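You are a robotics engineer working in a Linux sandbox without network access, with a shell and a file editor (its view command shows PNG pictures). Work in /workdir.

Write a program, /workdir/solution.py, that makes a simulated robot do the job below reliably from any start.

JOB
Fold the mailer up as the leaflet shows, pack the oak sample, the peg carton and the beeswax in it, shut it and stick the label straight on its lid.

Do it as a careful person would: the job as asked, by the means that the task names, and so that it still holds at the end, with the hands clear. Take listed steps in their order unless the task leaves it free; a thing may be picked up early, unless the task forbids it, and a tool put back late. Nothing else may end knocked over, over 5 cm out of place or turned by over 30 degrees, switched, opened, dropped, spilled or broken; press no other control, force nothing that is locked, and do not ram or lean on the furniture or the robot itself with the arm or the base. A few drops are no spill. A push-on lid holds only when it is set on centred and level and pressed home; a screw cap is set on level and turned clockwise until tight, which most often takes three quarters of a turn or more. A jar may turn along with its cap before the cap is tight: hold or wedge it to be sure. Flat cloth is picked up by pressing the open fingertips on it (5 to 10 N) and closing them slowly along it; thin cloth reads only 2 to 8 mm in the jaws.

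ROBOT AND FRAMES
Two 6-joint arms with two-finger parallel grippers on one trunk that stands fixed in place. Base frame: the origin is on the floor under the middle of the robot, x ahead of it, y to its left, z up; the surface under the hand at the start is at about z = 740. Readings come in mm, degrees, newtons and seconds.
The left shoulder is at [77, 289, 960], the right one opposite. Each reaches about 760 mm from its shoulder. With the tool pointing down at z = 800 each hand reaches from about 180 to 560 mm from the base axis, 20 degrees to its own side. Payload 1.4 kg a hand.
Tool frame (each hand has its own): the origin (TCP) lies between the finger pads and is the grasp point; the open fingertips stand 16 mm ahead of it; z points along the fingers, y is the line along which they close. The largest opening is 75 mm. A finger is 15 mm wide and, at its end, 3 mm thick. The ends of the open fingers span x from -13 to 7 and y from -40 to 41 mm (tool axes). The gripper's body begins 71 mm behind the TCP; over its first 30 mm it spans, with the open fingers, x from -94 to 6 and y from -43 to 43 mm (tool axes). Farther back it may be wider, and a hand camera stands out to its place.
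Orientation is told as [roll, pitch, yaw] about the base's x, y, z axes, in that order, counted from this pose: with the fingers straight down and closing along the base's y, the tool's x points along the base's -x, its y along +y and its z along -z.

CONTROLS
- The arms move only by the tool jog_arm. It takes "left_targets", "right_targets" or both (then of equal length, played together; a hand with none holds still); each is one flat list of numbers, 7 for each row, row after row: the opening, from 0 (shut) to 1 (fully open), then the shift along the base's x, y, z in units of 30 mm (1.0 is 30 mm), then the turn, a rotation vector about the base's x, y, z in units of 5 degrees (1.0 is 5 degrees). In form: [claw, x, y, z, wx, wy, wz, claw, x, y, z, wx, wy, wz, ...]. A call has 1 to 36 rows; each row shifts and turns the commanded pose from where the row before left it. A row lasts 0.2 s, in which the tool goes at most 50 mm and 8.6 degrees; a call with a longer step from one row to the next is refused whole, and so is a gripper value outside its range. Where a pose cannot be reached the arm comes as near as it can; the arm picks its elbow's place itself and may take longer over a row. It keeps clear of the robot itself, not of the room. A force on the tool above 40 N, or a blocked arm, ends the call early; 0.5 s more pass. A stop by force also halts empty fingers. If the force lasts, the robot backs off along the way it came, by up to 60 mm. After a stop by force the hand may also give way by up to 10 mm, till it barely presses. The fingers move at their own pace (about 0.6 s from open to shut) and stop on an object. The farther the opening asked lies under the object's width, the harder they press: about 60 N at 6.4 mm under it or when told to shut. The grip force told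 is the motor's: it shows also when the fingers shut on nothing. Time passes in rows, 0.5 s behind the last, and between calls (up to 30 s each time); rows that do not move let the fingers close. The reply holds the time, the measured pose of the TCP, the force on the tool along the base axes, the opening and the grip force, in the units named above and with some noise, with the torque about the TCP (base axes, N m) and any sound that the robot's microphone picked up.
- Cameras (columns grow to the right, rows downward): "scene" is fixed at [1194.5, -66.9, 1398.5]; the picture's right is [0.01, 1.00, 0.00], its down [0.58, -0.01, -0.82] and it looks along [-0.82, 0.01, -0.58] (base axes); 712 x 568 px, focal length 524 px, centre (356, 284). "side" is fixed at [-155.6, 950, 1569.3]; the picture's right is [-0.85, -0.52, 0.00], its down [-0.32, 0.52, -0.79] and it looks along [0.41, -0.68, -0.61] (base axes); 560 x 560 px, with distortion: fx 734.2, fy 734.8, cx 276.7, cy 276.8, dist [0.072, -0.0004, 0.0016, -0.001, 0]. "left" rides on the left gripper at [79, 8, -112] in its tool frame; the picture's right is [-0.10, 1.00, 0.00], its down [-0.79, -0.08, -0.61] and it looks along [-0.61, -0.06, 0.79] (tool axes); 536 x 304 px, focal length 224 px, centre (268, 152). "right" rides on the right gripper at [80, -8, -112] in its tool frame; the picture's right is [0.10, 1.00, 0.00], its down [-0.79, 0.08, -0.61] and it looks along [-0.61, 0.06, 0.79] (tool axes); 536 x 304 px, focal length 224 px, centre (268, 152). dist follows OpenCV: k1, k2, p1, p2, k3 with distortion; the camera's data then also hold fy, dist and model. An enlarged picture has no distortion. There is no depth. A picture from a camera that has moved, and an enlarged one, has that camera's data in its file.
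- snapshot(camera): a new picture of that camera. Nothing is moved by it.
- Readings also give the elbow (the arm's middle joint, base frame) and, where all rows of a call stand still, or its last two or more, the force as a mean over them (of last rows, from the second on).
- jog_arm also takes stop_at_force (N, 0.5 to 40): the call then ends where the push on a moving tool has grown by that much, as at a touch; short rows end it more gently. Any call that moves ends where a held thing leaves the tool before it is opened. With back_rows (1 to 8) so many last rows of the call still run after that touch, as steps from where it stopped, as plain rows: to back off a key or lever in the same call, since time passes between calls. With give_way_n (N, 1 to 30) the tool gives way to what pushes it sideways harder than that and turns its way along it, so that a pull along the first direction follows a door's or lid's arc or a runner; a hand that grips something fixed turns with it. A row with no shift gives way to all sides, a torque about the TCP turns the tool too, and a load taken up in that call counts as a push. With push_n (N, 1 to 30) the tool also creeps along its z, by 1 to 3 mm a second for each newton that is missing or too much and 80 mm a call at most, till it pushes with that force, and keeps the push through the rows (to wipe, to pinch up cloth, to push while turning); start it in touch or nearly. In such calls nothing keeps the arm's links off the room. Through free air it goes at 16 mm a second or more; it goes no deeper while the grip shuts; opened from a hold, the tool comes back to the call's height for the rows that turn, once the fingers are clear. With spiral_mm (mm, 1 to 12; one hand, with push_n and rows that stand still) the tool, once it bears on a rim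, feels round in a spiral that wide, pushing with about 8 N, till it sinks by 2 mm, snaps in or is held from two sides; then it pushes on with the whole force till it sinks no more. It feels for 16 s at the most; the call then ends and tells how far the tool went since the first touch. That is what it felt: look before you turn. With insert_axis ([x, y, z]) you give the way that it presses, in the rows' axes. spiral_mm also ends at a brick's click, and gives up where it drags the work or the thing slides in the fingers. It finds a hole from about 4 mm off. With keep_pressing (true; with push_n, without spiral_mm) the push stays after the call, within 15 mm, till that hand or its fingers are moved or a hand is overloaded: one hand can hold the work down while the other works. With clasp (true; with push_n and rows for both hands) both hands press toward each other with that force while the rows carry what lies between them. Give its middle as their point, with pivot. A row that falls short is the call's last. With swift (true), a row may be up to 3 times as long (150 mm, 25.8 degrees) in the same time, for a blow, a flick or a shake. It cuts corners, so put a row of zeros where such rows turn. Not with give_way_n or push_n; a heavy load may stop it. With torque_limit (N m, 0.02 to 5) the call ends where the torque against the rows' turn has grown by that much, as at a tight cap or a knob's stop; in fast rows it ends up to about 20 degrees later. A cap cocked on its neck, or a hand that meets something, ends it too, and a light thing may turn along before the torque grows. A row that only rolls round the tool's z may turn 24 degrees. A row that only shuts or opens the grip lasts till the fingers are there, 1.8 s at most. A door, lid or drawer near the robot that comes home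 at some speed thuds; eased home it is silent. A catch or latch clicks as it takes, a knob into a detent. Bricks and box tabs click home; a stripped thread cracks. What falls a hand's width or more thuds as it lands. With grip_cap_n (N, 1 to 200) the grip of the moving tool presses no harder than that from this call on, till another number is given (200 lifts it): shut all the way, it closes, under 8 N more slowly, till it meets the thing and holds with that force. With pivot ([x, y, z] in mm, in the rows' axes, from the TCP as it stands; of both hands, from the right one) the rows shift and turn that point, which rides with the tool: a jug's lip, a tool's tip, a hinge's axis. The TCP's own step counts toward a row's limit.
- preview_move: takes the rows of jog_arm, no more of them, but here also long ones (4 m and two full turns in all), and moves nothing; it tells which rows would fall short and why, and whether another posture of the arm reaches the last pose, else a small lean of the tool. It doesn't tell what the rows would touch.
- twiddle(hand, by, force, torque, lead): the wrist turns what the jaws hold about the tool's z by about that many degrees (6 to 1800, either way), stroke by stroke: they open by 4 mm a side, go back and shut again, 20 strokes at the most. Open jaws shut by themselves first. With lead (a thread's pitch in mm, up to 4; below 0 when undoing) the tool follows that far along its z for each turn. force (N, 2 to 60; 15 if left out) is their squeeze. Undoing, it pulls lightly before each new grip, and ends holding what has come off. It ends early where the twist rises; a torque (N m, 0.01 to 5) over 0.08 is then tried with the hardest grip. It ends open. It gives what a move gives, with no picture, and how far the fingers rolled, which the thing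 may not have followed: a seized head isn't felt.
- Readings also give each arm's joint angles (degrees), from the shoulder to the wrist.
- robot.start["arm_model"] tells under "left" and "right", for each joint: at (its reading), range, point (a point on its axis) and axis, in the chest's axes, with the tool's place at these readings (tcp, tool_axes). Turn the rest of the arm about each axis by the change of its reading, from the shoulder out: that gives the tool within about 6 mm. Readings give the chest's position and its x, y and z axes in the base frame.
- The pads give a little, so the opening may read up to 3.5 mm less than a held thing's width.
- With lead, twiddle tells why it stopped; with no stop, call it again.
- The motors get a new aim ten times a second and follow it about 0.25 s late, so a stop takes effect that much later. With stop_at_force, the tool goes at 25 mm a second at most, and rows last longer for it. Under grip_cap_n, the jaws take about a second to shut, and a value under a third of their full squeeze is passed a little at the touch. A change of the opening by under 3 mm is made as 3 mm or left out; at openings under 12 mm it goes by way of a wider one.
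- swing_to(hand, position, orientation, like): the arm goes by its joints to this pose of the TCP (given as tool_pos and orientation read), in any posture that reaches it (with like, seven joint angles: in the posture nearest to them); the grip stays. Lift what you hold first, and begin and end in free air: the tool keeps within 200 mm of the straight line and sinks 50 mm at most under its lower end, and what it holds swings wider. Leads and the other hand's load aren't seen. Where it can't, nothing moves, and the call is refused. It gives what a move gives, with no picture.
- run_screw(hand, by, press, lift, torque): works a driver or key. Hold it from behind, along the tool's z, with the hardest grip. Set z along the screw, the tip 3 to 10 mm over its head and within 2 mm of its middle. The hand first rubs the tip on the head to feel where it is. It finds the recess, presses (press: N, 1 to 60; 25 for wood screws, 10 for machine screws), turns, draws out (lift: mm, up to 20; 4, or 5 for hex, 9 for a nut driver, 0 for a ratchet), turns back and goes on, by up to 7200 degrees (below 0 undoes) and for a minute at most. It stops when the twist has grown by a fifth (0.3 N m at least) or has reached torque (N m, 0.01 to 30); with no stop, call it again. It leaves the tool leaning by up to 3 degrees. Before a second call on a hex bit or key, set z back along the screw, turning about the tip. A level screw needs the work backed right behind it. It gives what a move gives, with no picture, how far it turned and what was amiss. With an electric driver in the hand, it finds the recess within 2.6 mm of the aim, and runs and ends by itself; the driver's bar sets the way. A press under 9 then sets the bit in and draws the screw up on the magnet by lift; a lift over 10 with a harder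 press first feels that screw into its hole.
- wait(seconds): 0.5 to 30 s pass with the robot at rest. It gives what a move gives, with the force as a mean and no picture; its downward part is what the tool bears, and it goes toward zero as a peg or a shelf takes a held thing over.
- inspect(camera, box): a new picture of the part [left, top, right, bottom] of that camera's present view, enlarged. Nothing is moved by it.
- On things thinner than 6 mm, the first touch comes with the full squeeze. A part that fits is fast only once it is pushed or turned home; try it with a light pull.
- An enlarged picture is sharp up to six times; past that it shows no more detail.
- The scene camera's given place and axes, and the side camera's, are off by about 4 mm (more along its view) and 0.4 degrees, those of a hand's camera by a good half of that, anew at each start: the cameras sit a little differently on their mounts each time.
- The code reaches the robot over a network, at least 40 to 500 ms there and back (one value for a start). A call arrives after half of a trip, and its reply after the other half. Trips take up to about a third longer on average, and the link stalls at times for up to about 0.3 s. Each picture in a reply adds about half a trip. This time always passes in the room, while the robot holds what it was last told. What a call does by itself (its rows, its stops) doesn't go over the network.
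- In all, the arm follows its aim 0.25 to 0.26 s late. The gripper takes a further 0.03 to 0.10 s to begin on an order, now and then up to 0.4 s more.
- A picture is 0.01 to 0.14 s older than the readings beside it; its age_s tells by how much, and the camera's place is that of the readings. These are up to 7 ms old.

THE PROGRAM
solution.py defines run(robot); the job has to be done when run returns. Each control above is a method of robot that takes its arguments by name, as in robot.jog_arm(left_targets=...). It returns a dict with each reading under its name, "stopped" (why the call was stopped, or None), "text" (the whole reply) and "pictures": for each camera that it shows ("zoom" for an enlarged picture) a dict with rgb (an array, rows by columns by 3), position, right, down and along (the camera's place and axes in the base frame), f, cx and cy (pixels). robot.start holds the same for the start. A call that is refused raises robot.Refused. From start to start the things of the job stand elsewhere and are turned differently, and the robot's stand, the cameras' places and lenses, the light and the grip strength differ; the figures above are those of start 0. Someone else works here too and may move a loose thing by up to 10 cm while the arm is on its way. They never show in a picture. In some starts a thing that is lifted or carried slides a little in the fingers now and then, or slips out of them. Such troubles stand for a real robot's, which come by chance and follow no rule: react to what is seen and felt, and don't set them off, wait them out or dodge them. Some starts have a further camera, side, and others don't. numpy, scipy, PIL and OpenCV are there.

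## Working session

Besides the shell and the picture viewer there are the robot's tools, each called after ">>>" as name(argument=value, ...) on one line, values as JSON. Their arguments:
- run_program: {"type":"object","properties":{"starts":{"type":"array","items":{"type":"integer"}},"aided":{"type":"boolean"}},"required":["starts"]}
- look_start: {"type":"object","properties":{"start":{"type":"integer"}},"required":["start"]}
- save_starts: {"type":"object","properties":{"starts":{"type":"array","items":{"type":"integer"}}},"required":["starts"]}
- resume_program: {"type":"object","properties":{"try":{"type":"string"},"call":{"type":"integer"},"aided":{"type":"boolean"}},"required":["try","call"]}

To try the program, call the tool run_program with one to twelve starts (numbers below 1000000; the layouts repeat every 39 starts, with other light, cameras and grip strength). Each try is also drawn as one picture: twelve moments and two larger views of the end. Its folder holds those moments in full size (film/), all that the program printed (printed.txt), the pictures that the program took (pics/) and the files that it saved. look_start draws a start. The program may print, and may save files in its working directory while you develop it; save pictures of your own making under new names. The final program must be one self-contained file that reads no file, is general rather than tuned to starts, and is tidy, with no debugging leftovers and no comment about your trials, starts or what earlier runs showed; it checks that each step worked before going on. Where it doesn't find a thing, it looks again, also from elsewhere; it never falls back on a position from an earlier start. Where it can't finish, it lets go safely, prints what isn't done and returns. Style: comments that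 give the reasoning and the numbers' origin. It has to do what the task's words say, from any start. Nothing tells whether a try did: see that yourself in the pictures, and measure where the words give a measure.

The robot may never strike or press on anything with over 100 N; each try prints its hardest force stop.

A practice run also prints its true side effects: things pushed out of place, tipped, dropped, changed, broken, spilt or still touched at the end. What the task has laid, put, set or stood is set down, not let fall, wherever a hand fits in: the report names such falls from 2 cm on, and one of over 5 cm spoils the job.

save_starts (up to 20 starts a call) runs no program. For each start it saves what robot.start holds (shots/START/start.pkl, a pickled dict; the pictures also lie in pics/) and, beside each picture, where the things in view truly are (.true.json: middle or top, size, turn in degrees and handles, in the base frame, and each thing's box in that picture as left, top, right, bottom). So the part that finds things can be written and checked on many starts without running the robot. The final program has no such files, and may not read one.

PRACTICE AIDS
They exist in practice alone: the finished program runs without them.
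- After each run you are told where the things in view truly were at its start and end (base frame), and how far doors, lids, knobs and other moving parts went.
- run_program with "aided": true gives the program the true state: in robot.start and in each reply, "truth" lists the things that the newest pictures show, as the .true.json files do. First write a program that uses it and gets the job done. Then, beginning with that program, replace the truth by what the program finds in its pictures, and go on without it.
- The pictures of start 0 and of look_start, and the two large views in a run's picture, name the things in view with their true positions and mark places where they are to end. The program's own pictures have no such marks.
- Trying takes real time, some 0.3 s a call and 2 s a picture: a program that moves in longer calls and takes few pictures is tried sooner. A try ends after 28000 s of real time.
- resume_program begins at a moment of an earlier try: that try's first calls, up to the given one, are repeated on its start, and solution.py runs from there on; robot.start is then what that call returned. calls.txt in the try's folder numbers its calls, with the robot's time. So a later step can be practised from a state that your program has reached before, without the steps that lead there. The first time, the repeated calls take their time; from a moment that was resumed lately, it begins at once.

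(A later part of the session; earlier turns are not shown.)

```bash
cd /workdir; cat src/a_geo.py src/b_see.py
```

```text
import cv2
import numpy as np
from scipy.spatial.transform import Rotation

X, Y, Z = np.eye(3)
TABLE = 740.0
CARD = 3.0
HANDS = ("left", "right")


# ---------------------------------------------------------------- poses (4 x 4, mm and degrees)

def unit(v):
    return np.asarray(v, float) / np.linalg.norm(v)


def pose(R, p):
    T = np.eye(4)
    T[:3, :3], T[:3, 3] = R, p
    return T


def shift(x=0.0, y=0.0, z=0.0):
    return pose(np.eye(3), (x, y, z))


def spin(axis, degrees, about=(0, 0, 0)):
    """A turn about the line through `about` along the unit vector `axis`."""
    x, y, z = axis
    K = np.array([[0, -z, y], [z, 0, -x], [-y, x, 0]])
    R = np.eye(3) + np.sin(np.radians(degrees)) * K + (1 - np.cos(np.radians(degrees))) * K @ K
    return pose(R, about - R @ about)


def nudge(six, about):
    """A turn by the rotation vector six[3:] about a point, then a shift by six[:3]."""
    angle = np.linalg.norm(six[3:])
    return shift(*six[:3]) @ spin(six[3:] / max(angle, 1e-12), angle, about)


def between(A, B):
    """The shift and the rotation vector that take pose A to pose B."""
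    return np.r_[B[:3, 3] - A[:3, 3], Rotation.from_matrix(B[:3, :3] @ A[:3, :3].T).as_rotvec(degrees=True)]


def inverse(T):
    return pose(T[:3, :3].T, -T[:3, :3].T @ T[:3, 3])


def apply(T, points):
    return np.asarray(points, float) @ T[:3, :3].T + T[:3, 3]


def cos(degrees):
    return np.cos(np.radians(degrees))


def sin(degrees):
    return np.sin(np.radians(degrees))


# ---------------------------------------------------------------- the blank

def mirrored(half):
    return half + [(-u, v) for u, v in reversed(half)]


def blank_panels():
    """name -> (parent, point on the crease, crease axis, outline), as the blank lies flat."""
    notch = [(11 * cos(a), -127.5 + 11 * sin(a)) for a in (70, 35, 0)]
    corner = [(55 + 22 * cos(a), 283 + 22 * sin(a)) for a in (0, 22, 45, 68, 90)]
    panels = {
        "floor": (None, (0, 0), X, mirrored([(93.2, -59), (93.2, 59)])),
        "front": ("floor", (0, -59), -X, mirrored(notch + [(90.3, -127.5), (90.3, -59)])),
        "back": ("floor", (0, 59), X, mirrored([(90.3, 59), (90.3, 128)])),
        "lid": ("back", (0, 128), X, mirrored([(82.4, 128), (82.4, 243)])),
        "tuck": ("lid", (0, 243), X, mirrored([(77, 243)] + corner)),
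    }
    ear = [(90, 62), (141, 62), (144, 65), (144, 110.5), (119, 124), (90, 125.3)]
    one_side = {
        "front ear": ("front", 90, [(u, -v) for u, v in ear]),
        "back ear": ("back", 90, ear),
        "outer": ("floor", 93.2, [(93.2, -60.2), (162.3, -60.2), (162.3, 60.2), (93.2, 60.2)]),
        "top": ("outer", 162.3, [(162.3, -56.3), (169.2, -56), (169.2, 56), (162.3, 56.3)]),
        "inner": ("top", 169.2, [(169.2, -56), (235.3, -52.8), (235.3, 52.8), (169.2, 56)]),
        "wing": ("lid", 81.7, [(81.7, 130.5), (91, 131.4), (99.3, 134.6), (111.2, 142.7), (124, 155.2),
                               (136.6, 171.6), (141, 179.4), (141, 214.5), (81.7, 236)]),
    }
    for side, s in (("right", 1), ("left", -1)):
        for name, (parent, crease, outline) in one_side.items():
            parent = f"{side} {parent}" if parent in one_side else parent
            panels[f"{side} {name}"] = (parent, (s * crease, 0), -s * Y, [(s * u, v) for u, v in outline])
    return {name: (parent, np.array([*at, CARD / 2]), axis, np.array([(u, v, CARD / 2) for u, v in outline]))
            for name, (parent, at, axis, outline) in panels.items()}


PANELS = blank_panels()
CREASES = list(PANELS)[1:]


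def panel_frames(floor, angles):
    """name -> the pose that carries the flat blank's coordinates to where that panel is."""
    frames = {"floor": floor}
    for name in CREASES:
        parent, at, axis, _ = PANELS[name]
        frames[name] = frames[parent] @ spin(axis, angles.get(name, 0.0), at)
    return frames


def lineage(name):
    """The creases between the floor and a panel."""
    return [] if name == "floor" else lineage(PANELS[name][0]) + [name]


def panel_map():
    """Which panel (counted from 1) each square millimetre of the flat blank belongs to."""
    owner = np.zeros((640, 640), np.uint8)
    for k, (_, _, _, outline) in enumerate(PANELS.values()):
        cv2.fillPoly(owner, [np.round((outline[:, :2] + 320) * 8).astype(np.int32)], k + 1, shift=3)
    return owner


OWNER = panel_map()


def owner_at(points):
    ij = np.clip(np.nan_to_num(points[..., :2]) + 320.5, 0, 639).astype(int)
    return OWNER[ij[..., 1], ij[..., 0]]


def edge_samples():
    """A point every 4 mm round each panel: its panel, place and outward normal, and whether the edge is cut."""
    panel, points, normals = [], [], []
    for k, (_, _, _, outline) in enumerate(PANELS.values()):
        following = np.roll(outline, -1, 0)
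        sense = np.sign(np.cross(outline, following)[:, 2].sum())
        for a, b in zip(outline, following):
            n = max(1, int(np.linalg.norm(b - a) / 4))
            panel += [k] * n
            points += [a + (b - a) * (i + 0.5) / n for i in range(n)]
            normals += [sense * np.cross(unit(b - a), Z)] * n
    panel, points, normals = np.array(panel), np.array(points), np.array(normals)
    cut = np.ones(len(panel), bool)
    for k, (parent, at, axis, _) in enumerate(PANELS.values()):
        if parent:
            on_crease = np.linalg.norm(np.cross(points - at, axis), axis=1) < 1
            beside = owner_at(points + 2 * normals) == k + 1
            cut &= ~(on_crease & ((panel == k) | beside))
    return panel, points, normals, cut


EDGE_PANEL, EDGE_POINT, EDGE_NORMAL, EDGE_CUT = edge_samples()


# ---------------------------------------------------------------- kinematics

REAL_JOINTS = [0, 1, 3, 4, 5, 6]


class Chain:
    """Kinematics of one arm, from the table in robot.start."""

    def __init__(self, start, hand):
        model = start["arm_model"][hand]
        chest = pose(np.array(start["chest axes"], float).T, start["chest position"])
        self.at = np.array(model["at"])[REAL_JOINTS]
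        self.limits = np.array(model["range"])[REAL_JOINTS]
        self.points = apply(chest, np.array(model["point"])[REAL_JOINTS])
        self.axes = np.array([unit(chest[:3, :3] @ a) for a in np.array(model["axis"])[REAL_JOINTS]])
        self.tool = chest @ pose(Rotation.from_matrix(np.array(model["tool_axes"]).T).as_matrix(), model["tcp"])

    def forward(self, q):
        """The tool's pose, and each joint's point and axis."""
        T, points, axes = np.eye(4), np.zeros((6, 3)), np.zeros((6, 3))
        for k in range(6):
            points[k], axes[k] = T[:3, :3] @ self.points[k] + T[:3, 3], T[:3, :3] @ self.axes[k]
            T = T @ spin(self.axes[k], q[k] - self.at[k], self.points[k])
        return T @ self.tool, points, axes

    def jacobian(self, q):
        """mm and degrees at the TCP for each degree of each joint."""
        tool, points, axes = self.forward(q)
        return np.vstack([np.radians(np.cross(axes, tool[:3, 3] - points)).T, axes.T])

    def solve(self, tool, q):
        """The joint angles for a pose, sought from q on, and how far they miss it (a degree counts as 4 mm)."""
        weight = np.array([1, 1, 1, 4, 4, 4.0])
        for _ in range(40):
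            miss = between(self.forward(q)[0], tool) * weight
            if np.abs(miss).max() < 0.05:
                break
            J = self.jacobian(q) * weight[:, None]
            step = np.linalg.solve(J.T @ J + 0.05 * np.eye(6), J.T @ miss)
            q = np.clip(q + step * min(1, 20 / np.abs(step).max()), *self.limits.T)
        return q, np.abs(miss).max()


# ---------------------------------------------------------------- pictures

def balanced(rgb):
    """Takes out a camera's colour cast: the wooden table gets 0.68 of its red as blue, the card 2.2 times."""
    red, green, blue = rgb[::3, ::3].reshape(-1, 3).T + 1
    tints = []
    for ratio, kind in ((0.68, (red > 1.2 * blue) & (red > 70) & (green > 0.75 * red) & (green < 0.97 * red)),
                        (2.2, (blue > 1.65 * red) & (blue > 55) & (green > 1.25 * red))):
        if kind.mean() > 0.03:
            tints.append(np.median(blue[kind] / red[kind]) / ratio)
    tint = np.clip(np.mean(tints), 0.8, 1.25) if tints else 1.0
    return rgb * np.float32([tint ** 0.5, 1, tint ** -0.5])


class View:
    """A picture with its camera."""

    def __init__(self, picture):
        self.rgb = balanced(np.asarray(picture["rgb"]).astype(np.float32))
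        axes = np.array([picture["right"], picture["down"], picture["along"]], float).T
        self.told = pose(Rotation.from_matrix(axes).as_matrix(), picture["position"])
        self.camera = self.told
        self.f = np.array([picture["f"], picture.get("fy", picture["f"])])
        self.centre = np.array([picture["cx"], picture["cy"]]) - 0.5
        self.dist = picture.get("dist")
        self.size = np.array(self.rgb.shape[1::-1])

    def project(self, points):
        d = apply(inverse(self.camera), points)
        xy = d[..., :2] / np.maximum(d[..., 2:], 1e-3)
        if self.dist is not None:
            k1, k2, p1, p2, k3 = self.dist
            x, y = xy[..., 0], xy[..., 1]
            r2 = np.minimum(x * x + y * y, 2.0)
            k = 1 + r2 * (k1 + r2 * (k2 + r2 * k3))
            xy = np.stack([x * k + 2 * p1 * x * y + p2 * (r2 + 2 * x * x),
                           y * k + 2 * p2 * x * y + p1 * (r2 + 2 * y * y)], -1)
        return xy * self.f + self.centre

    def depth(self, points):
        return (np.asarray(points, float) - self.camera[:3, 3]) @ self.camera[:3, 2]

    def shows(self, points, margin=0):
        p = self.project(points)
        return (self.depth(points) > 30) & np.all((p >= margin) & (p <= self.size - 1 - margin), -1)


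def pick(image, pixels):
    """The image's values at a table of pixels; not a number outside of it."""
    p = np.clip(pixels, -99, 9999).astype(np.float32)
    return cv2.remap(image, p[..., 0], p[..., 1], cv2.INTER_LINEAR,
                     borderMode=cv2.BORDER_CONSTANT, borderValue=(np.nan,) * 3)


def robust_step(J, misses, width, prior, start):
    """Least squares that pays little heed to misses far over `width`; `prior` pulls start + step to zero."""
    step = np.zeros(len(start))
    for _ in range(6):
        weight = 1 / (1 + ((misses - J @ step) / width) ** 2) ** 2 / (2 * width) ** 2
        information = J.T @ (J * weight[:, None]) + prior
        step = np.linalg.solve(information, J.T @ (weight * misses) - prior @ start)
    return step, information


def nominal_mount(hand):
    s = 1 if hand == "left" else -1
    axes = [[-0.0975 * s, 0.9952, 0], [-0.7871, -0.077 * s, -0.612], [-0.6091, -0.0597 * s, 0.7908]]
    return pose(Rotation.from_matrix(np.array(axes).T).as_matrix(), (79.5, 7.75 * s, -111.35))


# A finger's outline as its camera sees it, in tool axes with y counted from the pad.
FINGER_BACK = [(6, y, z) for y, z in ((2.67, 14), (3.01, 12), (3.35, 10), (3.89, 7), (4.42, 4), (5.14, 0), (5.84, -4),
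                                      (6.55, -8), (7.51, -12), (9.15, -16), (10.83, -20), (12.51, -24), (14.18, -28))]
FINGER_PAD = [(x, 0, z) for x, z in ((-8.12, 13), (-9.93, 11), (-12.52, 8), (-16.12, 4), (-19.13, 0), (-21.68, -4),
                                     (-24.24, -8), (-26.82, -12), (-29.42, -16), (-31.94, -20))]
FINGER_END = [(6, 1.5, 15.49)]


def find_mount(view, hand):
    """Where the camera truly sits in the tool's frame, from the outline of the dark, fully open fingers."""
    nominal = nominal_mount(hand)
    bright = view.rgb.max(2)
    lines = [(np.array(line) + 37.5 * Y) * (1, s, 1) for s in (1, -1) for line in (FINGER_BACK, FINGER_PAD, FINGER_END)]
    view.camera = nominal
    normals = []
    for line, sense in zip(lines, (1, -1, 0, -1, 1, 0)):
        across = np.gradient(view.project(line), axis=0)[:, ::-1] * (1, -1) if sense else np.array([[0, -1.0]])
        normals += [unit(a) * (sense * np.sign(a[0]) or 1) for a in across]
    points, normals = np.concatenate(lines), np.array(normals)

    def pixels(error):
        view.camera = nudge(error, nominal[:3, 3]) @ nominal
        return view.project(points)

    error = np.zeros(6)
    for reach in (14, 12, 8, 4, 2):
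        p = pixels(error)
        steps = np.arange(-reach - 3, reach + 3.1, 0.5)
        line = pick(bright, p[:, None] + normals[:, None] * steps[:, None])
        rise = line[:, 4:] - line[:, :-4]
        contrast = rise / (line[:, :-4] + 15)
        near = contrast[:, 3:-3].argmax(1)[:, None] + np.arange(7)
        weight = np.maximum(np.take_along_axis(rise, near, 1), 1e-3) ** 2
        misses = (weight * steps[near + 2]).sum(1) / weight.sum(1)
        J = np.stack([((pixels(error + e / 20) - p) * normals).sum(1) * 20 for e in np.eye(6)], 1)
        clear = contrast.max(1) > 0.15
        error = error + robust_step(J[clear], misses[clear], reach / 8,
                                    np.diag(np.array([3, 3, 3, 0.2, 0.2, 0.2]) ** -2), error)[0]
    return nudge(error, nominal[:3, 3]) @ nominal, np.mean(clear & (np.abs(misses) < 0.6))


def hand_mask(view, tool, width):
    """The part of a picture that a gripper covers."""
    mask = np.zeros(view.size[::-1], np.uint8)
    blade = np.array([(7, -1, 17), (7, 4, 17), (-8, -1, 17), (7, 10, -12), (7, 31, -62), (-57, -1, -26), (7, -1, -62),
                      (-98, -1, -44), (-98, 28, -62), (-98, -1, -62)]) + width / 2 * Y
    body = [(x, y, z) for x in (7, -98) for y in (-56, 56) for z in (-60, -100)]
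    for part in (blade, blade * (1, -1, 1), body):
        points = apply(tool, part)
        if view.depth(points).min() > 5:
            hull = cv2.convexHull(np.round(np.clip(view.project(points), -3000, 3000)).astype(np.int32))
            cv2.fillConvexPoly(mask, hull, 1)
    return mask


def card_votes(view):
    """At half size: 1 where a view shows blue card, -1 where it shows wood, 0 where the robot may be in the way."""
    red, _, blue = cv2.resize(view.rgb, None, fx=0.5, fy=0.5, interpolation=cv2.INTER_AREA).transpose(2, 0, 1)
    return (blue > 1.45 * red + 3).astype(np.float32) - (red > 1.2 * blue + 3)


def silhouette(view, frames, shape):
    """The half-size pixels that the blank covers."""
    mask = np.zeros(shape, np.uint8)
    for name, frame in frames.items():
        corners = apply(frame, PANELS[name][3])
        if view.depth(corners).min() > 10:
            cv2.fillPoly(mask, [np.round(view.project(corners) * 4 - 2).astype(np.int32)], 1, shift=3)
    return mask


def first_card(frames, eye, points):
    """How far beyond each point the ray from the eye first meets the blank (mm; below 0 in front of it)."""
    nearest = np.full(len(points), np.inf)
    for k, frame in enumerate(frames.values()):
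        back = inverse(frame)
        origin, rays = apply(back, eye), (points - eye) @ back[:3, :3].T
        t = (CARD / 2 - origin[2]) / np.where(np.abs(rays[:, 2]) < 1e-6, 1e-6, rays[:, 2])
        hit = (t > 0) & (owner_at(origin + rays * t[:, None]) == k + 1)
        nearest[hit] = np.minimum(nearest[hit], t[hit])
    return (nearest - 1) * np.linalg.norm(points - eye, axis=1)


class Edges:
    """The blank's edges that a view should show, and where it does show them."""

    def __init__(self, view, frames, hidden):
        eye = view.camera[:3, 3]
        T = np.array(list(frames.values()))[EDGE_PANEL]
        middle = np.einsum("nij,nj->ni", T[:, :3, :3], EDGE_POINT) + T[:, :3, 3]
        out = np.einsum("nij,nj->ni", T[:, :3, :3], EDGE_NORMAL)
        sight = (eye - middle) / np.linalg.norm(eye - middle, axis=1, keepdims=True)
        facing = (sight * T[:, :3, 2]).sum(1)
        points = middle + T[:, :3, 2] * np.sign(facing)[:, None] * CARD / 2
        across = np.cross(np.cross(T[:, :3, 2], out), sight)
        across /= np.maximum(np.linalg.norm(across, axis=1, keepdims=True), 1e-9)
        across *= np.sign((across * out).sum(1))[:, None]
        scale = view.f[0] / np.maximum(view.depth(points), 1)
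        # Against more card an edge shows only by its brown cut face, if that is over a pixel wide.
        gap = np.maximum(3.5, 2.5 / scale)[:, None]
        bare = np.isinf(first_card(frames, eye, points + across * gap))
        cut_width = -CARD * np.sign(facing) * (across * T[:, :3, 2]).sum(1) * scale
        keep = view.shows(points, 4) & (np.abs(facing) > 0.17) & (first_card(frames, eye, points) > -4)
        keep &= bare | (EDGE_CUT & (cut_width > 1.2))
        pixels = view.project(points)
        ij = np.clip(np.round(pixels), 0, view.size - 1).astype(int)
        keep &= hidden[ij[:, 1], ij[:, 0]] == 0
        self.panel, self.points, self.bare = EDGE_PANEL[keep], points[keep], bare[keep]
        self.pixels = pixels[keep]
        along = view.project(self.points + np.cross(T[keep, :3, 2], out[keep]) / 10) - self.pixels
        normal = along[:, ::-1] * (1, -1) / np.maximum(np.linalg.norm(along, axis=1, keepdims=True), 1e-9)
        # Pixels along the normal for each millimetre that a point moves along x, y and z.
        slope = np.stack([((view.project(self.points + e / 10) - self.pixels) * normal).sum(1) * 10 for e in (X, Y, Z)], 1)
        sense = np.sign((slope * across[keep]).sum(1))[:, None]
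        self.normal, self.scale = normal * sense, np.linalg.norm(slope, axis=1)
        self.across = slope * sense / self.scale[:, None]

    def search(self, view, reach):
        """For each point, how many mm outward the nearest end of the blue lies, and whether there is one in reach."""
        n = int(min(self.scale.max() * reach, 100)) + 8
        steps = np.arange(-n, n + 1)
        line = pick(view.rgb, self.pixels[:, None] + self.normal[:, None] * steps[:, None])
        # Wood and cut edges have 0.68 of their red as blue, so this is near zero on both.
        blue = line[..., 2] - 0.68 * line[..., 0]
        card = line[..., 2] > 1.45 * line[..., 0] + 3
        warm = line[..., 0] > 1.12 * line[..., 2] + 2
        k = np.arange(3, len(steps) - 7)
        level = np.where(self.bare, 0.5, 0.62)[:, None] * (blue[:, k - 2] + blue[:, k - 3]) / 2
        edge = card[:, k - 2] & card[:, k - 3] & (blue[:, k] >= level) & (blue[:, k + 1] < level)
        # Grey beyond an edge is the robot in front of the card.
        edge &= np.where(self.bare[:, None], warm[:, k + 2] | warm[:, k + 4] | warm[:, k + 7],
                         warm[:, k + 1] | warm[:, k + 2] | card[:, k + 4] | card[:, k + 7])
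        distance = np.where(edge, np.abs(steps[k] + 0.5), np.inf)
        best, rows = distance.argmin(1), np.arange(len(distance))
        a, b = blue[rows, k[best]], blue[rows, k[best] + 1]
        offset = steps[k[best]] + (a - level[rows, best]) / np.maximum(a - b, 1e-3)
        found = distance.min(1) < np.maximum(self.scale * reach, 2)
        return np.where(found, offset, 0) / self.scale, found
```

```bash
cd /workdir; cat src/c_world.py src/d_move.py
```

```text
# ---------------------------------------------------------------- what is known

class World:
    """A Kalman filter over the errors of both arms, the fixed cameras, the mailer's place and its creases."""

    def __init__(self, start):
        self.chains = {hand: Chain(start, hand) for hand in HANDS}
        spread = {"mailer": [30, 30, 10], "creases": [0.2] * len(CREASES)}
        for hand in HANDS:
            spread[hand, "joints"] = [1, 1.5, 1.5, 3, 3, 3]
            spread[hand, "base"] = [10, 10, 8, 0.7, 0.7, 0.7]
            spread[hand, "tool"] = [1, 1, 1]
            spread[hand, "sag"] = [0.15, 0.15, 0.2]
            spread[hand, "play"] = [0.04, 0.03, 0.03, 0.07, 0.07, 0.07]
            spread[hand, "drift"] = DRIFT
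        for camera in ("scene", "side"):
            spread[camera] = [5, 5, 5, 0.4, 0.4, 0.4]
        ends = np.cumsum([len(s) for s in spread.values()])
        self.at = {key: np.arange(end - len(s), end) for (key, s), end in zip(spread.items(), ends)}
        self.x = np.zeros(ends[-1])
        self.P = np.diag(np.concatenate(list(spread.values())) ** 2.0)
        for hand in HANDS:
            self.x[self.at[hand, "sag"]] = (0.28, 0.1, 0.42)
            self.x[self.at[hand, "play"]] = (-0.14, -0.02, 0, -0.03, -0.04, -0.08)
        self.mounts = {hand: nominal_mount(hand) for hand in HANDS}
        self.last_seen_at = {hand: self.chains[hand].at for hand in HANDS}

    def floor(self):
        x, y, yaw = self.x[self.at["mailer"]]
        return shift(x, y, TABLE) @ spin(Z, yaw)

    def angles(self):
        return dict(zip(CREASES, self.x[self.at["creases"]]))

    def frames(self):
        return panel_frames(self.floor(), self.angles())

    def reset(self, index, values, spread):
        self.x[index] = values
        self.P[index, :] = self.P[:, index] = 0
        self.P[index, index] = np.square(spread)

    def index(self, crease):
        return self.at["creases"][CREASES.index(crease)]

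    def expect(self, crease, angle, spread):
        self.reset([self.index(crease)], angle, spread)

    def loosen(self, mm, degrees):
        """The mailer may have slid by about that much."""
        index = self.at["mailer"]
        self.P[index, index] += np.square([mm, mm, degrees])

    def sag(self, hand, q):
        """What each of the three pitch joints bears: the reach of the next joint's middle, in units of 250 mm."""
        tool, points, axes = self.chains[hand].forward(q)
        middles = np.array([points[3], (points[3] + points[5]) / 2, (points[5] + tool[:3, 3]) / 2])
        return np.cross(middles - points[1:4], -Z) @ axes[1] / (250, 250, 100)

    def correction(self, hand, q, way):
        """The pose that carries the tool from where it is read to where it is."""
        chain, x, at = self.chains[hand], self.x, self.at
        error = x[at[hand, "joints"]] + x[at[hand, "drift"]] + x[at[hand, "play"]] * way
        error[1:4] += x[at[hand, "sag"]] * self.sag(hand, q)
        return (nudge(x[at[hand, "base"]], chain.points[0]) @ chain.forward(q + error)[0]
                @ shift(*x[at[hand, "tool"]]) @ inverse(chain.forward(q)[0]))

    def place(self, view):
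        """Sets the view's camera; returns a point and how the camera moves about it with each unknown."""
        A = np.zeros((6, len(self.x)))
        if view.name not in HANDS:
            about = view.told[:3, 3]
            view.camera = nudge(self.x[self.at[view.name]], about) @ view.told
            A[:, self.at[view.name]] = np.eye(6)
            return about, A
        hand, chain = view.name, self.chains[view.name]
        tool = self.correction(hand, view.q, view.way) @ view.told @ inverse(nominal_mount(hand))
        view.camera = tool @ self.mounts[hand]
        J = chain.jacobian(view.q)
        A[:, self.at[hand, "joints"]] = A[:, self.at[hand, "drift"]] = J
        A[:, self.at[hand, "sag"]] = J[:, 1:4] * self.sag(hand, view.q)
        A[:, self.at[hand, "play"]] = J * view.way
        A[:, self.at[hand, "base"]] = np.eye(6)
        A[:3, self.at[hand, "base"][3:]] = np.radians(np.cross(np.eye(3), tool[:3, 3] - chain.points[0])).T
        A[:3, self.at[hand, "tool"]] = tool[:3, :3]
        return tool[:3, 3], A

    def wander(self, hand, q):
        """The part of an arm's error that no model holds fades as the arm leaves the place where it was seen."""
        kept = 0.8 * np.exp(-np.linalg.norm(q - self.last_seen_at[hand]) / 60)
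        index = self.at[hand, "drift"]
        self.x[index] *= kept
        self.P[index, :] *= kept
        self.P[:, index] *= kept
        self.P[index, index] += (1 - kept ** 2) * np.square(DRIFT)
        self.last_seen_at[hand] = q

    def misses(self, view, reach):
        """How far the view's edges lie from where they are expected, and how the unknowns move them."""
        about, A = self.place(view)
        frames = self.frames()
        edges = Edges(view, frames, view.hidden)
        if len(edges.points) == 0:
            return edges, np.zeros((0, len(self.x))), np.zeros(0), np.zeros(0, bool)
        misses, found = edges.search(view, reach)
        points, across = edges.points, edges.across
        J = -np.hstack([across, np.radians(np.cross(points - about, across))]) @ A
        J[:, self.at["mailer"]] = np.c_[across[:, :2], np.radians(np.cross(points - frames["floor"][:3, 3], across)[:, 2])]
        for k, name in enumerate(CREASES):
            _, at, axis, _ = PANELS[name]
            rides = np.array([name in lineage(panel) for panel in PANELS])[edges.panel]
            moment = np.radians(np.cross(points - apply(frames[name], at), across)) @ frames[name][:3, :3] @ axis
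            J[:, self.at["creases"][k]] = moment * rides
        return edges, J, misses, found

    def search(self, views, choices):
        """Tries each unknown's values (index -> values) in turn, and keeps those whose silhouette covers most card."""
        votes = [card_votes(view) for view in views]

        def score(index, value):
            self.x[index] = value
            frames = self.frames()
            return sum(cv2.mean(vote * silhouette(view, frames, vote.shape))[0] for view, vote in zip(views, votes))

        for index, values in list(choices.items()) * min(len(choices), 3):
            # Of values that look alike, the one that was expected wins.
            values = sorted([self.x[index], *values], key=lambda value: abs(value - self.x[index]))
            self.x[index] = values[int(np.argmax([score(index, value) - 2e-6 * k for k, value in enumerate(values)]))]

    def fit(self, views, reaches=(12, 8, 5, 3, 2, 2)):
        """Moves the unknowns till the blank's edges lie on those in the views. Returns the share that does."""
        for view in views:
            if view.name in HANDS:
                self.wander(view.name, view.q)
        before, prior = self.x.copy(), np.linalg.inv(self.P)
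        for reach in reaches:
            parts = [self.misses(view, reach) for view in views]
            J, misses, found = (np.concatenate([part[k] for part in parts]) for k in (1, 2, 3))
            step, information = robust_step(J[found], misses[found], reach / 3, prior, self.x - before)
            self.x = self.x + step
        self.P = np.linalg.inv(information)
        for view in views:
            self.place(view)
        good = found & (np.abs(misses - J @ step) < 1.2)
        return good.sum(), len(good)


DRIFT = [0.08, 0.1, 0.1, 0.2, 0.2, 0.2]


# ---------------------------------------------------------------- moving

OPEN = 75.0
ROW = 0.2
# Degrees that each joint gives for a newton metre.
GIVE = np.array([0.72, 0.72, 0.72, 5.7, 5.7, 5.7])


class Hindered(Exception):
    """A step did not go as it should."""


class Aim:
    """Where a hand is to be: its true pose, its opening, and the force that it is to put on the tool point `at`."""

    def __init__(self, tool, width, force=(0, 0, 0), at=(0, 0, 16)):
        self.tool, self.width, self.force, self.at = tool, width, np.array(force, float), np.array(at, float)

    def moved(self, T):
        return Aim(T @ self.tool, self.width, T[:3, :3] @ self.force, self.at)

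    def but(self, width=None, force=None):
        return Aim(self.tool, self.width if width is None else width, self.force if force is None else force, self.at)

    def mirrored(self):
        flip = np.diag([-1.0, 1, 1, 1]) @ self.tool @ np.diag([1.0, -1, 1, 1])
        return Aim(flip, self.width, self.force * (-1, 1, 1), self.at * (1, -1, 1))

    def toward(self, other, share):
        tool = nudge(between(self.tool, other.tool) * share, self.tool[:3, 3]) @ self.tool
        return Aim(tool, other.width, self.force + (other.force - self.force) * share, other.at)


def aim(point, camera, lean=(0, 0), width=0.0, force=(0, 0, 0), at=(0, 0, 16)):
    """The hand with its point `at` on `point`, fingers down, the camera's side toward the bearing `camera`,
    and its top leant toward +u and then toward +v by `lean`."""
    turn = spin(-X, lean[1]) @ spin(Y, lean[0]) @ spin(Z, camera) @ spin(X, 180)
    return Aim(shift(*point) @ turn @ shift(*-np.array(at, float)), width, force, at)


def fingertip(width, finger=0):
    """The corners of a fingertip (+1 or -1 along the tool's y), or of both (0)."""
    sides = [s * (width / 2 + y) for s in ([finger] if finger else [1, -1]) for y in (0, 4.5)]
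    return np.array([(x, y, 16.3) for x in (-8.5, 7) for y in sides])


def touch(point, way, camera, lean=(0, 0), width=0.0, force=(0, 0, 0), finger=0):
    """As `aim`, with the fingertip that leads along `way` just touching the plane across it at `point`."""
    corners = fingertip(width, finger)
    middle = corners.mean(0)
    turn = aim(point, camera, lean).tool[:3, :3]
    ahead = ((corners - middle) @ turn.T @ way).max()
    return aim(np.array(point) - ahead * np.array(way), camera, lean, width, force, middle)


def finger_skin(width, finger):
    """Points on the edges of a finger's last 44 mm (or of both fingers'), from its outline in the pictures."""
    z = np.arange(16.3, -28, -1.5)
    slope, back = np.interp(-z, (-16.3, 0, 20, 33), (-8.5, -19.5, -32, -48)), np.interp(-z, (-16.3, 0, 12, 28), (4.5, 5.5, 8, 14))
    return np.concatenate([np.c_[x + 0 * z, s * (width / 2 + y) + 0 * z, z] for s in ([finger] if finger else [1, -1])
                           for x, y in ((7, 0), (7, back), (-8.5, back), (slope, 0), (slope, 4.5))])


def against(panel, frame, spot, camera, lean, width=0.0, finger=0, force=(0, 0, 0)):
    """The hand with its fingertip behind `spot` of a panel, so near that the finger touches the outer face.
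    `force` is told in the flat blank's axes."""
    tip = fingertip(width, finger).mean(0)
    hand = aim(apply(frame, (*spot, 0)), camera, lean, width, frame[:3, :3] @ force, tip)
    skin = apply(inverse(frame) @ hand.tool, finger_skin(width, finger))
    over = skin[owner_at(skin) == list(PANELS).index(panel) + 1, 2].max()
    return hand.moved(shift(*-over * frame[:3, 2]))


def hooked(frame, edge, inward, camera, lean, tip, overlap=0.0, along=0.0, across=0.0, width=0.0):
    """The hand with its point `tip` reaching `overlap` past a panel's edge, behind its outer face. It pushes
    `along` the panel (`inward` from the edge) and `across` it."""
    inward, normal = frame[:3, :3] @ inward, frame[:3, 2]
    hand = aim(apply(frame, (*edge, 0)), camera, lean, width, along * inward + across * normal, tip)
    fingers = hand.tool[:3, 2]
    return hand.moved(shift(*overlap * (fingers if fingers @ normal < 0 else inward)))


class Arm:
    """Turns aims into rows. The joints stick till the command leads them by a certain angle, which is learnt."""

    def __init__(self, world, hand, start):
        self.world, self.hand, self.chain = world, hand, world.chains[hand]
        self.lead = np.outer([-1, 1], [0.3, 1.0, 0.8, 0.6, 0.6, 0.4])
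        self.way, self.adrift = np.zeros(6), False
        self.read(start)
        self.command, self.aim, self.aim_q = self.told, Aim(self.tool(), OPEN), self.q

    def read(self, reply):
        turn = Rotation.from_euler("xyz", reply[self.hand + "_orientation"], degrees=True).as_matrix()
        self.told = pose(turn @ np.diag([-1.0, 1, -1]), reply[self.hand + "_tool_pos"])
        self.q = self.chain.solve(self.told, np.array(reply[self.hand + "_joint angles"])[REAL_JOINTS])[0]
        self.width = reply[self.hand + "_width"]
        self.force = np.array(reply[self.hand + "_contact_force"])

    def tool(self):
        return self.world.correction(self.hand, self.q, self.way) @ self.told

    def torques(self, q, goal):
        wrench = np.r_[goal.force, np.cross(goal.tool[:3, :3] @ goal.at, goal.force) * np.radians(1)]
        return wrench @ self.chain.jacobian(q) / np.radians(1) / 1000

    def row(self, goal):
        q = self.aim_q
        for _ in range(2):
            q = self.chain.solve(inverse(self.world.correction(self.hand, q, self.way)) @ goal.tool, q)[0]
        told = inverse(self.world.correction(self.hand, q, self.way)) @ goal.tool
        load = GIVE * self.torques(q, goal)
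        change = q - self.aim_q + 0.3 * (load - GIVE * self.torques(self.aim_q, self.aim))
        self.way = np.clip(self.way + change / 0.1, -1, 1)
        lead = self.lead.mean(0) + (self.lead[1] - self.lead[0]) / 2 * self.way + load
        command = self.chain.forward(q + lead)[0] @ inverse(self.chain.forward(q)[0]) @ told
        step = between(self.command, command)
        self.command, self.aim, self.aim_q = command, goal, q
        n = int(max(np.linalg.norm(step[:3]) / 48, np.linalg.norm(step[3:]) / 8.3)) + 1
        return [[goal.width / OPEN, *(step[:3] / n / 30), *(step[3:] / n / 5)]] * n

    def learn(self):
        lead = self.chain.solve(self.command, self.q)[0] - self.q
        for side, moved in enumerate((self.way < -0.99, self.way > 0.99)):
            self.lead[side, moved] += 0.7 * np.clip(lead - self.lead[side], -0.8, 0.8)[moved]

    def restart(self):
        """Lets the next move set out from where the hand is, not from where it was to be."""
        self.aim, self.aim_q = Aim(self.tool(), self.aim.width), self.q


class Rig:
    """The robot, as told in the world's true frame."""

    def __init__(self, robot):
        self.robot = robot
        self.world = World(robot.start)
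        self.arms = {hand: Arm(self.world, hand, robot.start) for hand in HANDS}
        for hand in HANDS:
            self.world.mounts[hand] = find_mount(View(robot.start["pictures"][hand]), hand)[0]

    def call(self, tool, **arguments):
        return getattr(self.robot, tool)(**arguments)

    def play(self, paths, speed, rest=0, **options):
        """Takes each hand through its aims (the hands' n-th aims together) at `speed` mm a second."""
        rows = {hand: [] for hand in paths}
        for k in range(max(map(len, paths.values()))):
            legs = {hand: (self.arms[hand].aim, path[min(k, len(path) - 1)]) for hand, path in paths.items()}
            count = 1
            for begin, end in legs.values():
                change = between(begin.tool, end.tool)
                length = max(np.linalg.norm(change[:3]), np.linalg.norm(change[3:]) * 3,
                             np.linalg.norm(end.force - begin.force) * 2)
                count = max(count, length / (speed * ROW), np.linalg.norm(change[3:]) / 7.5)
            count = int(np.ceil(count - 0.05))
            for i in range(count):
                for hand, (begin, end) in legs.items():
                    rows[hand] += self.arms[hand].row(begin.toward(end, (i + 1) / count))
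                for made in rows.values():
                    made += [[made[-1][0]] + [0] * 6] * (max(map(len, rows.values())) - len(made))
        for made in rows.values():
            made += [[made[-1][0]] + [0] * 6] * rest
        total = max(map(len, rows.values()))
        for first in range(0, total, 36):
            reply = self.call("jog_arm", **options, **{
                hand + "_targets": [float(x) for row in made[first:first + 36] for x in row] for hand, made in rows.items()})
            for arm in self.arms.values():
                arm.read(reply)
            if reply["stopped"] or "out of reach" in reply["text"]:
                for hand in paths:
                    self.arms[hand].command, self.arms[hand].adrift = self.arms[hand].told, True
                    self.arms[hand].restart()
                raise Hindered(reply["stopped"] or "a pose was out of reach")
        return reply

    def go(self, speed=170, within=None, **paths):
        """Through free air; with `within`, it corrects till the fingertips are so many mm from the last aims."""
        for _ in range(4):
            for hand in paths:
                self.arms[hand].restart()
            self.play(paths, speed, rest=1 if within else 0)
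            for hand in paths:
                self.arms[hand].learn()
            paths = {hand: path[-1:] for hand, path in paths.items() if within and np.linalg.norm(
                apply(self.arms[hand].tool(), path[-1].at) - apply(path[-1].tool, path[-1].at)) > within}
            if not paths:
                break

    def anchor(self, hand):
        """A stop leaves the commanded pose unknown; in free air, a swing to where the hand is sets it anew."""
        arm = self.arms[hand]
        turn = Rotation.from_matrix(arm.told[:3, :3] @ np.diag([-1.0, 1, -1])).as_euler("xyz", degrees=True)
        arm.command, arm.adrift = arm.told, False
        arm.read(self.call("swing_to", hand=hand, position=arm.told[:3, 3].tolist(), orientation=turn.tolist()))

    def push(self, speed=50, rest=0, **paths):
        """In touch with something: the lag tells nothing about the joints' friction then."""
        return self.play(paths, speed, rest)

    def view(self, name, picture=None):
        view = View(picture or self.call("snapshot", camera=name)["pictures"][name])
        view.name = name
        if name in HANDS:
            view.q, view.way = self.arms[name].q, self.arms[name].way
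        self.world.place(view)
        view.hidden = np.maximum(*(hand_mask(view, arm.tool(), arm.width) for arm in self.arms.values()))
        return view

    def look(self, *names, **options):
        return self.world.fit([self.view(name) for name in names], **options)
```

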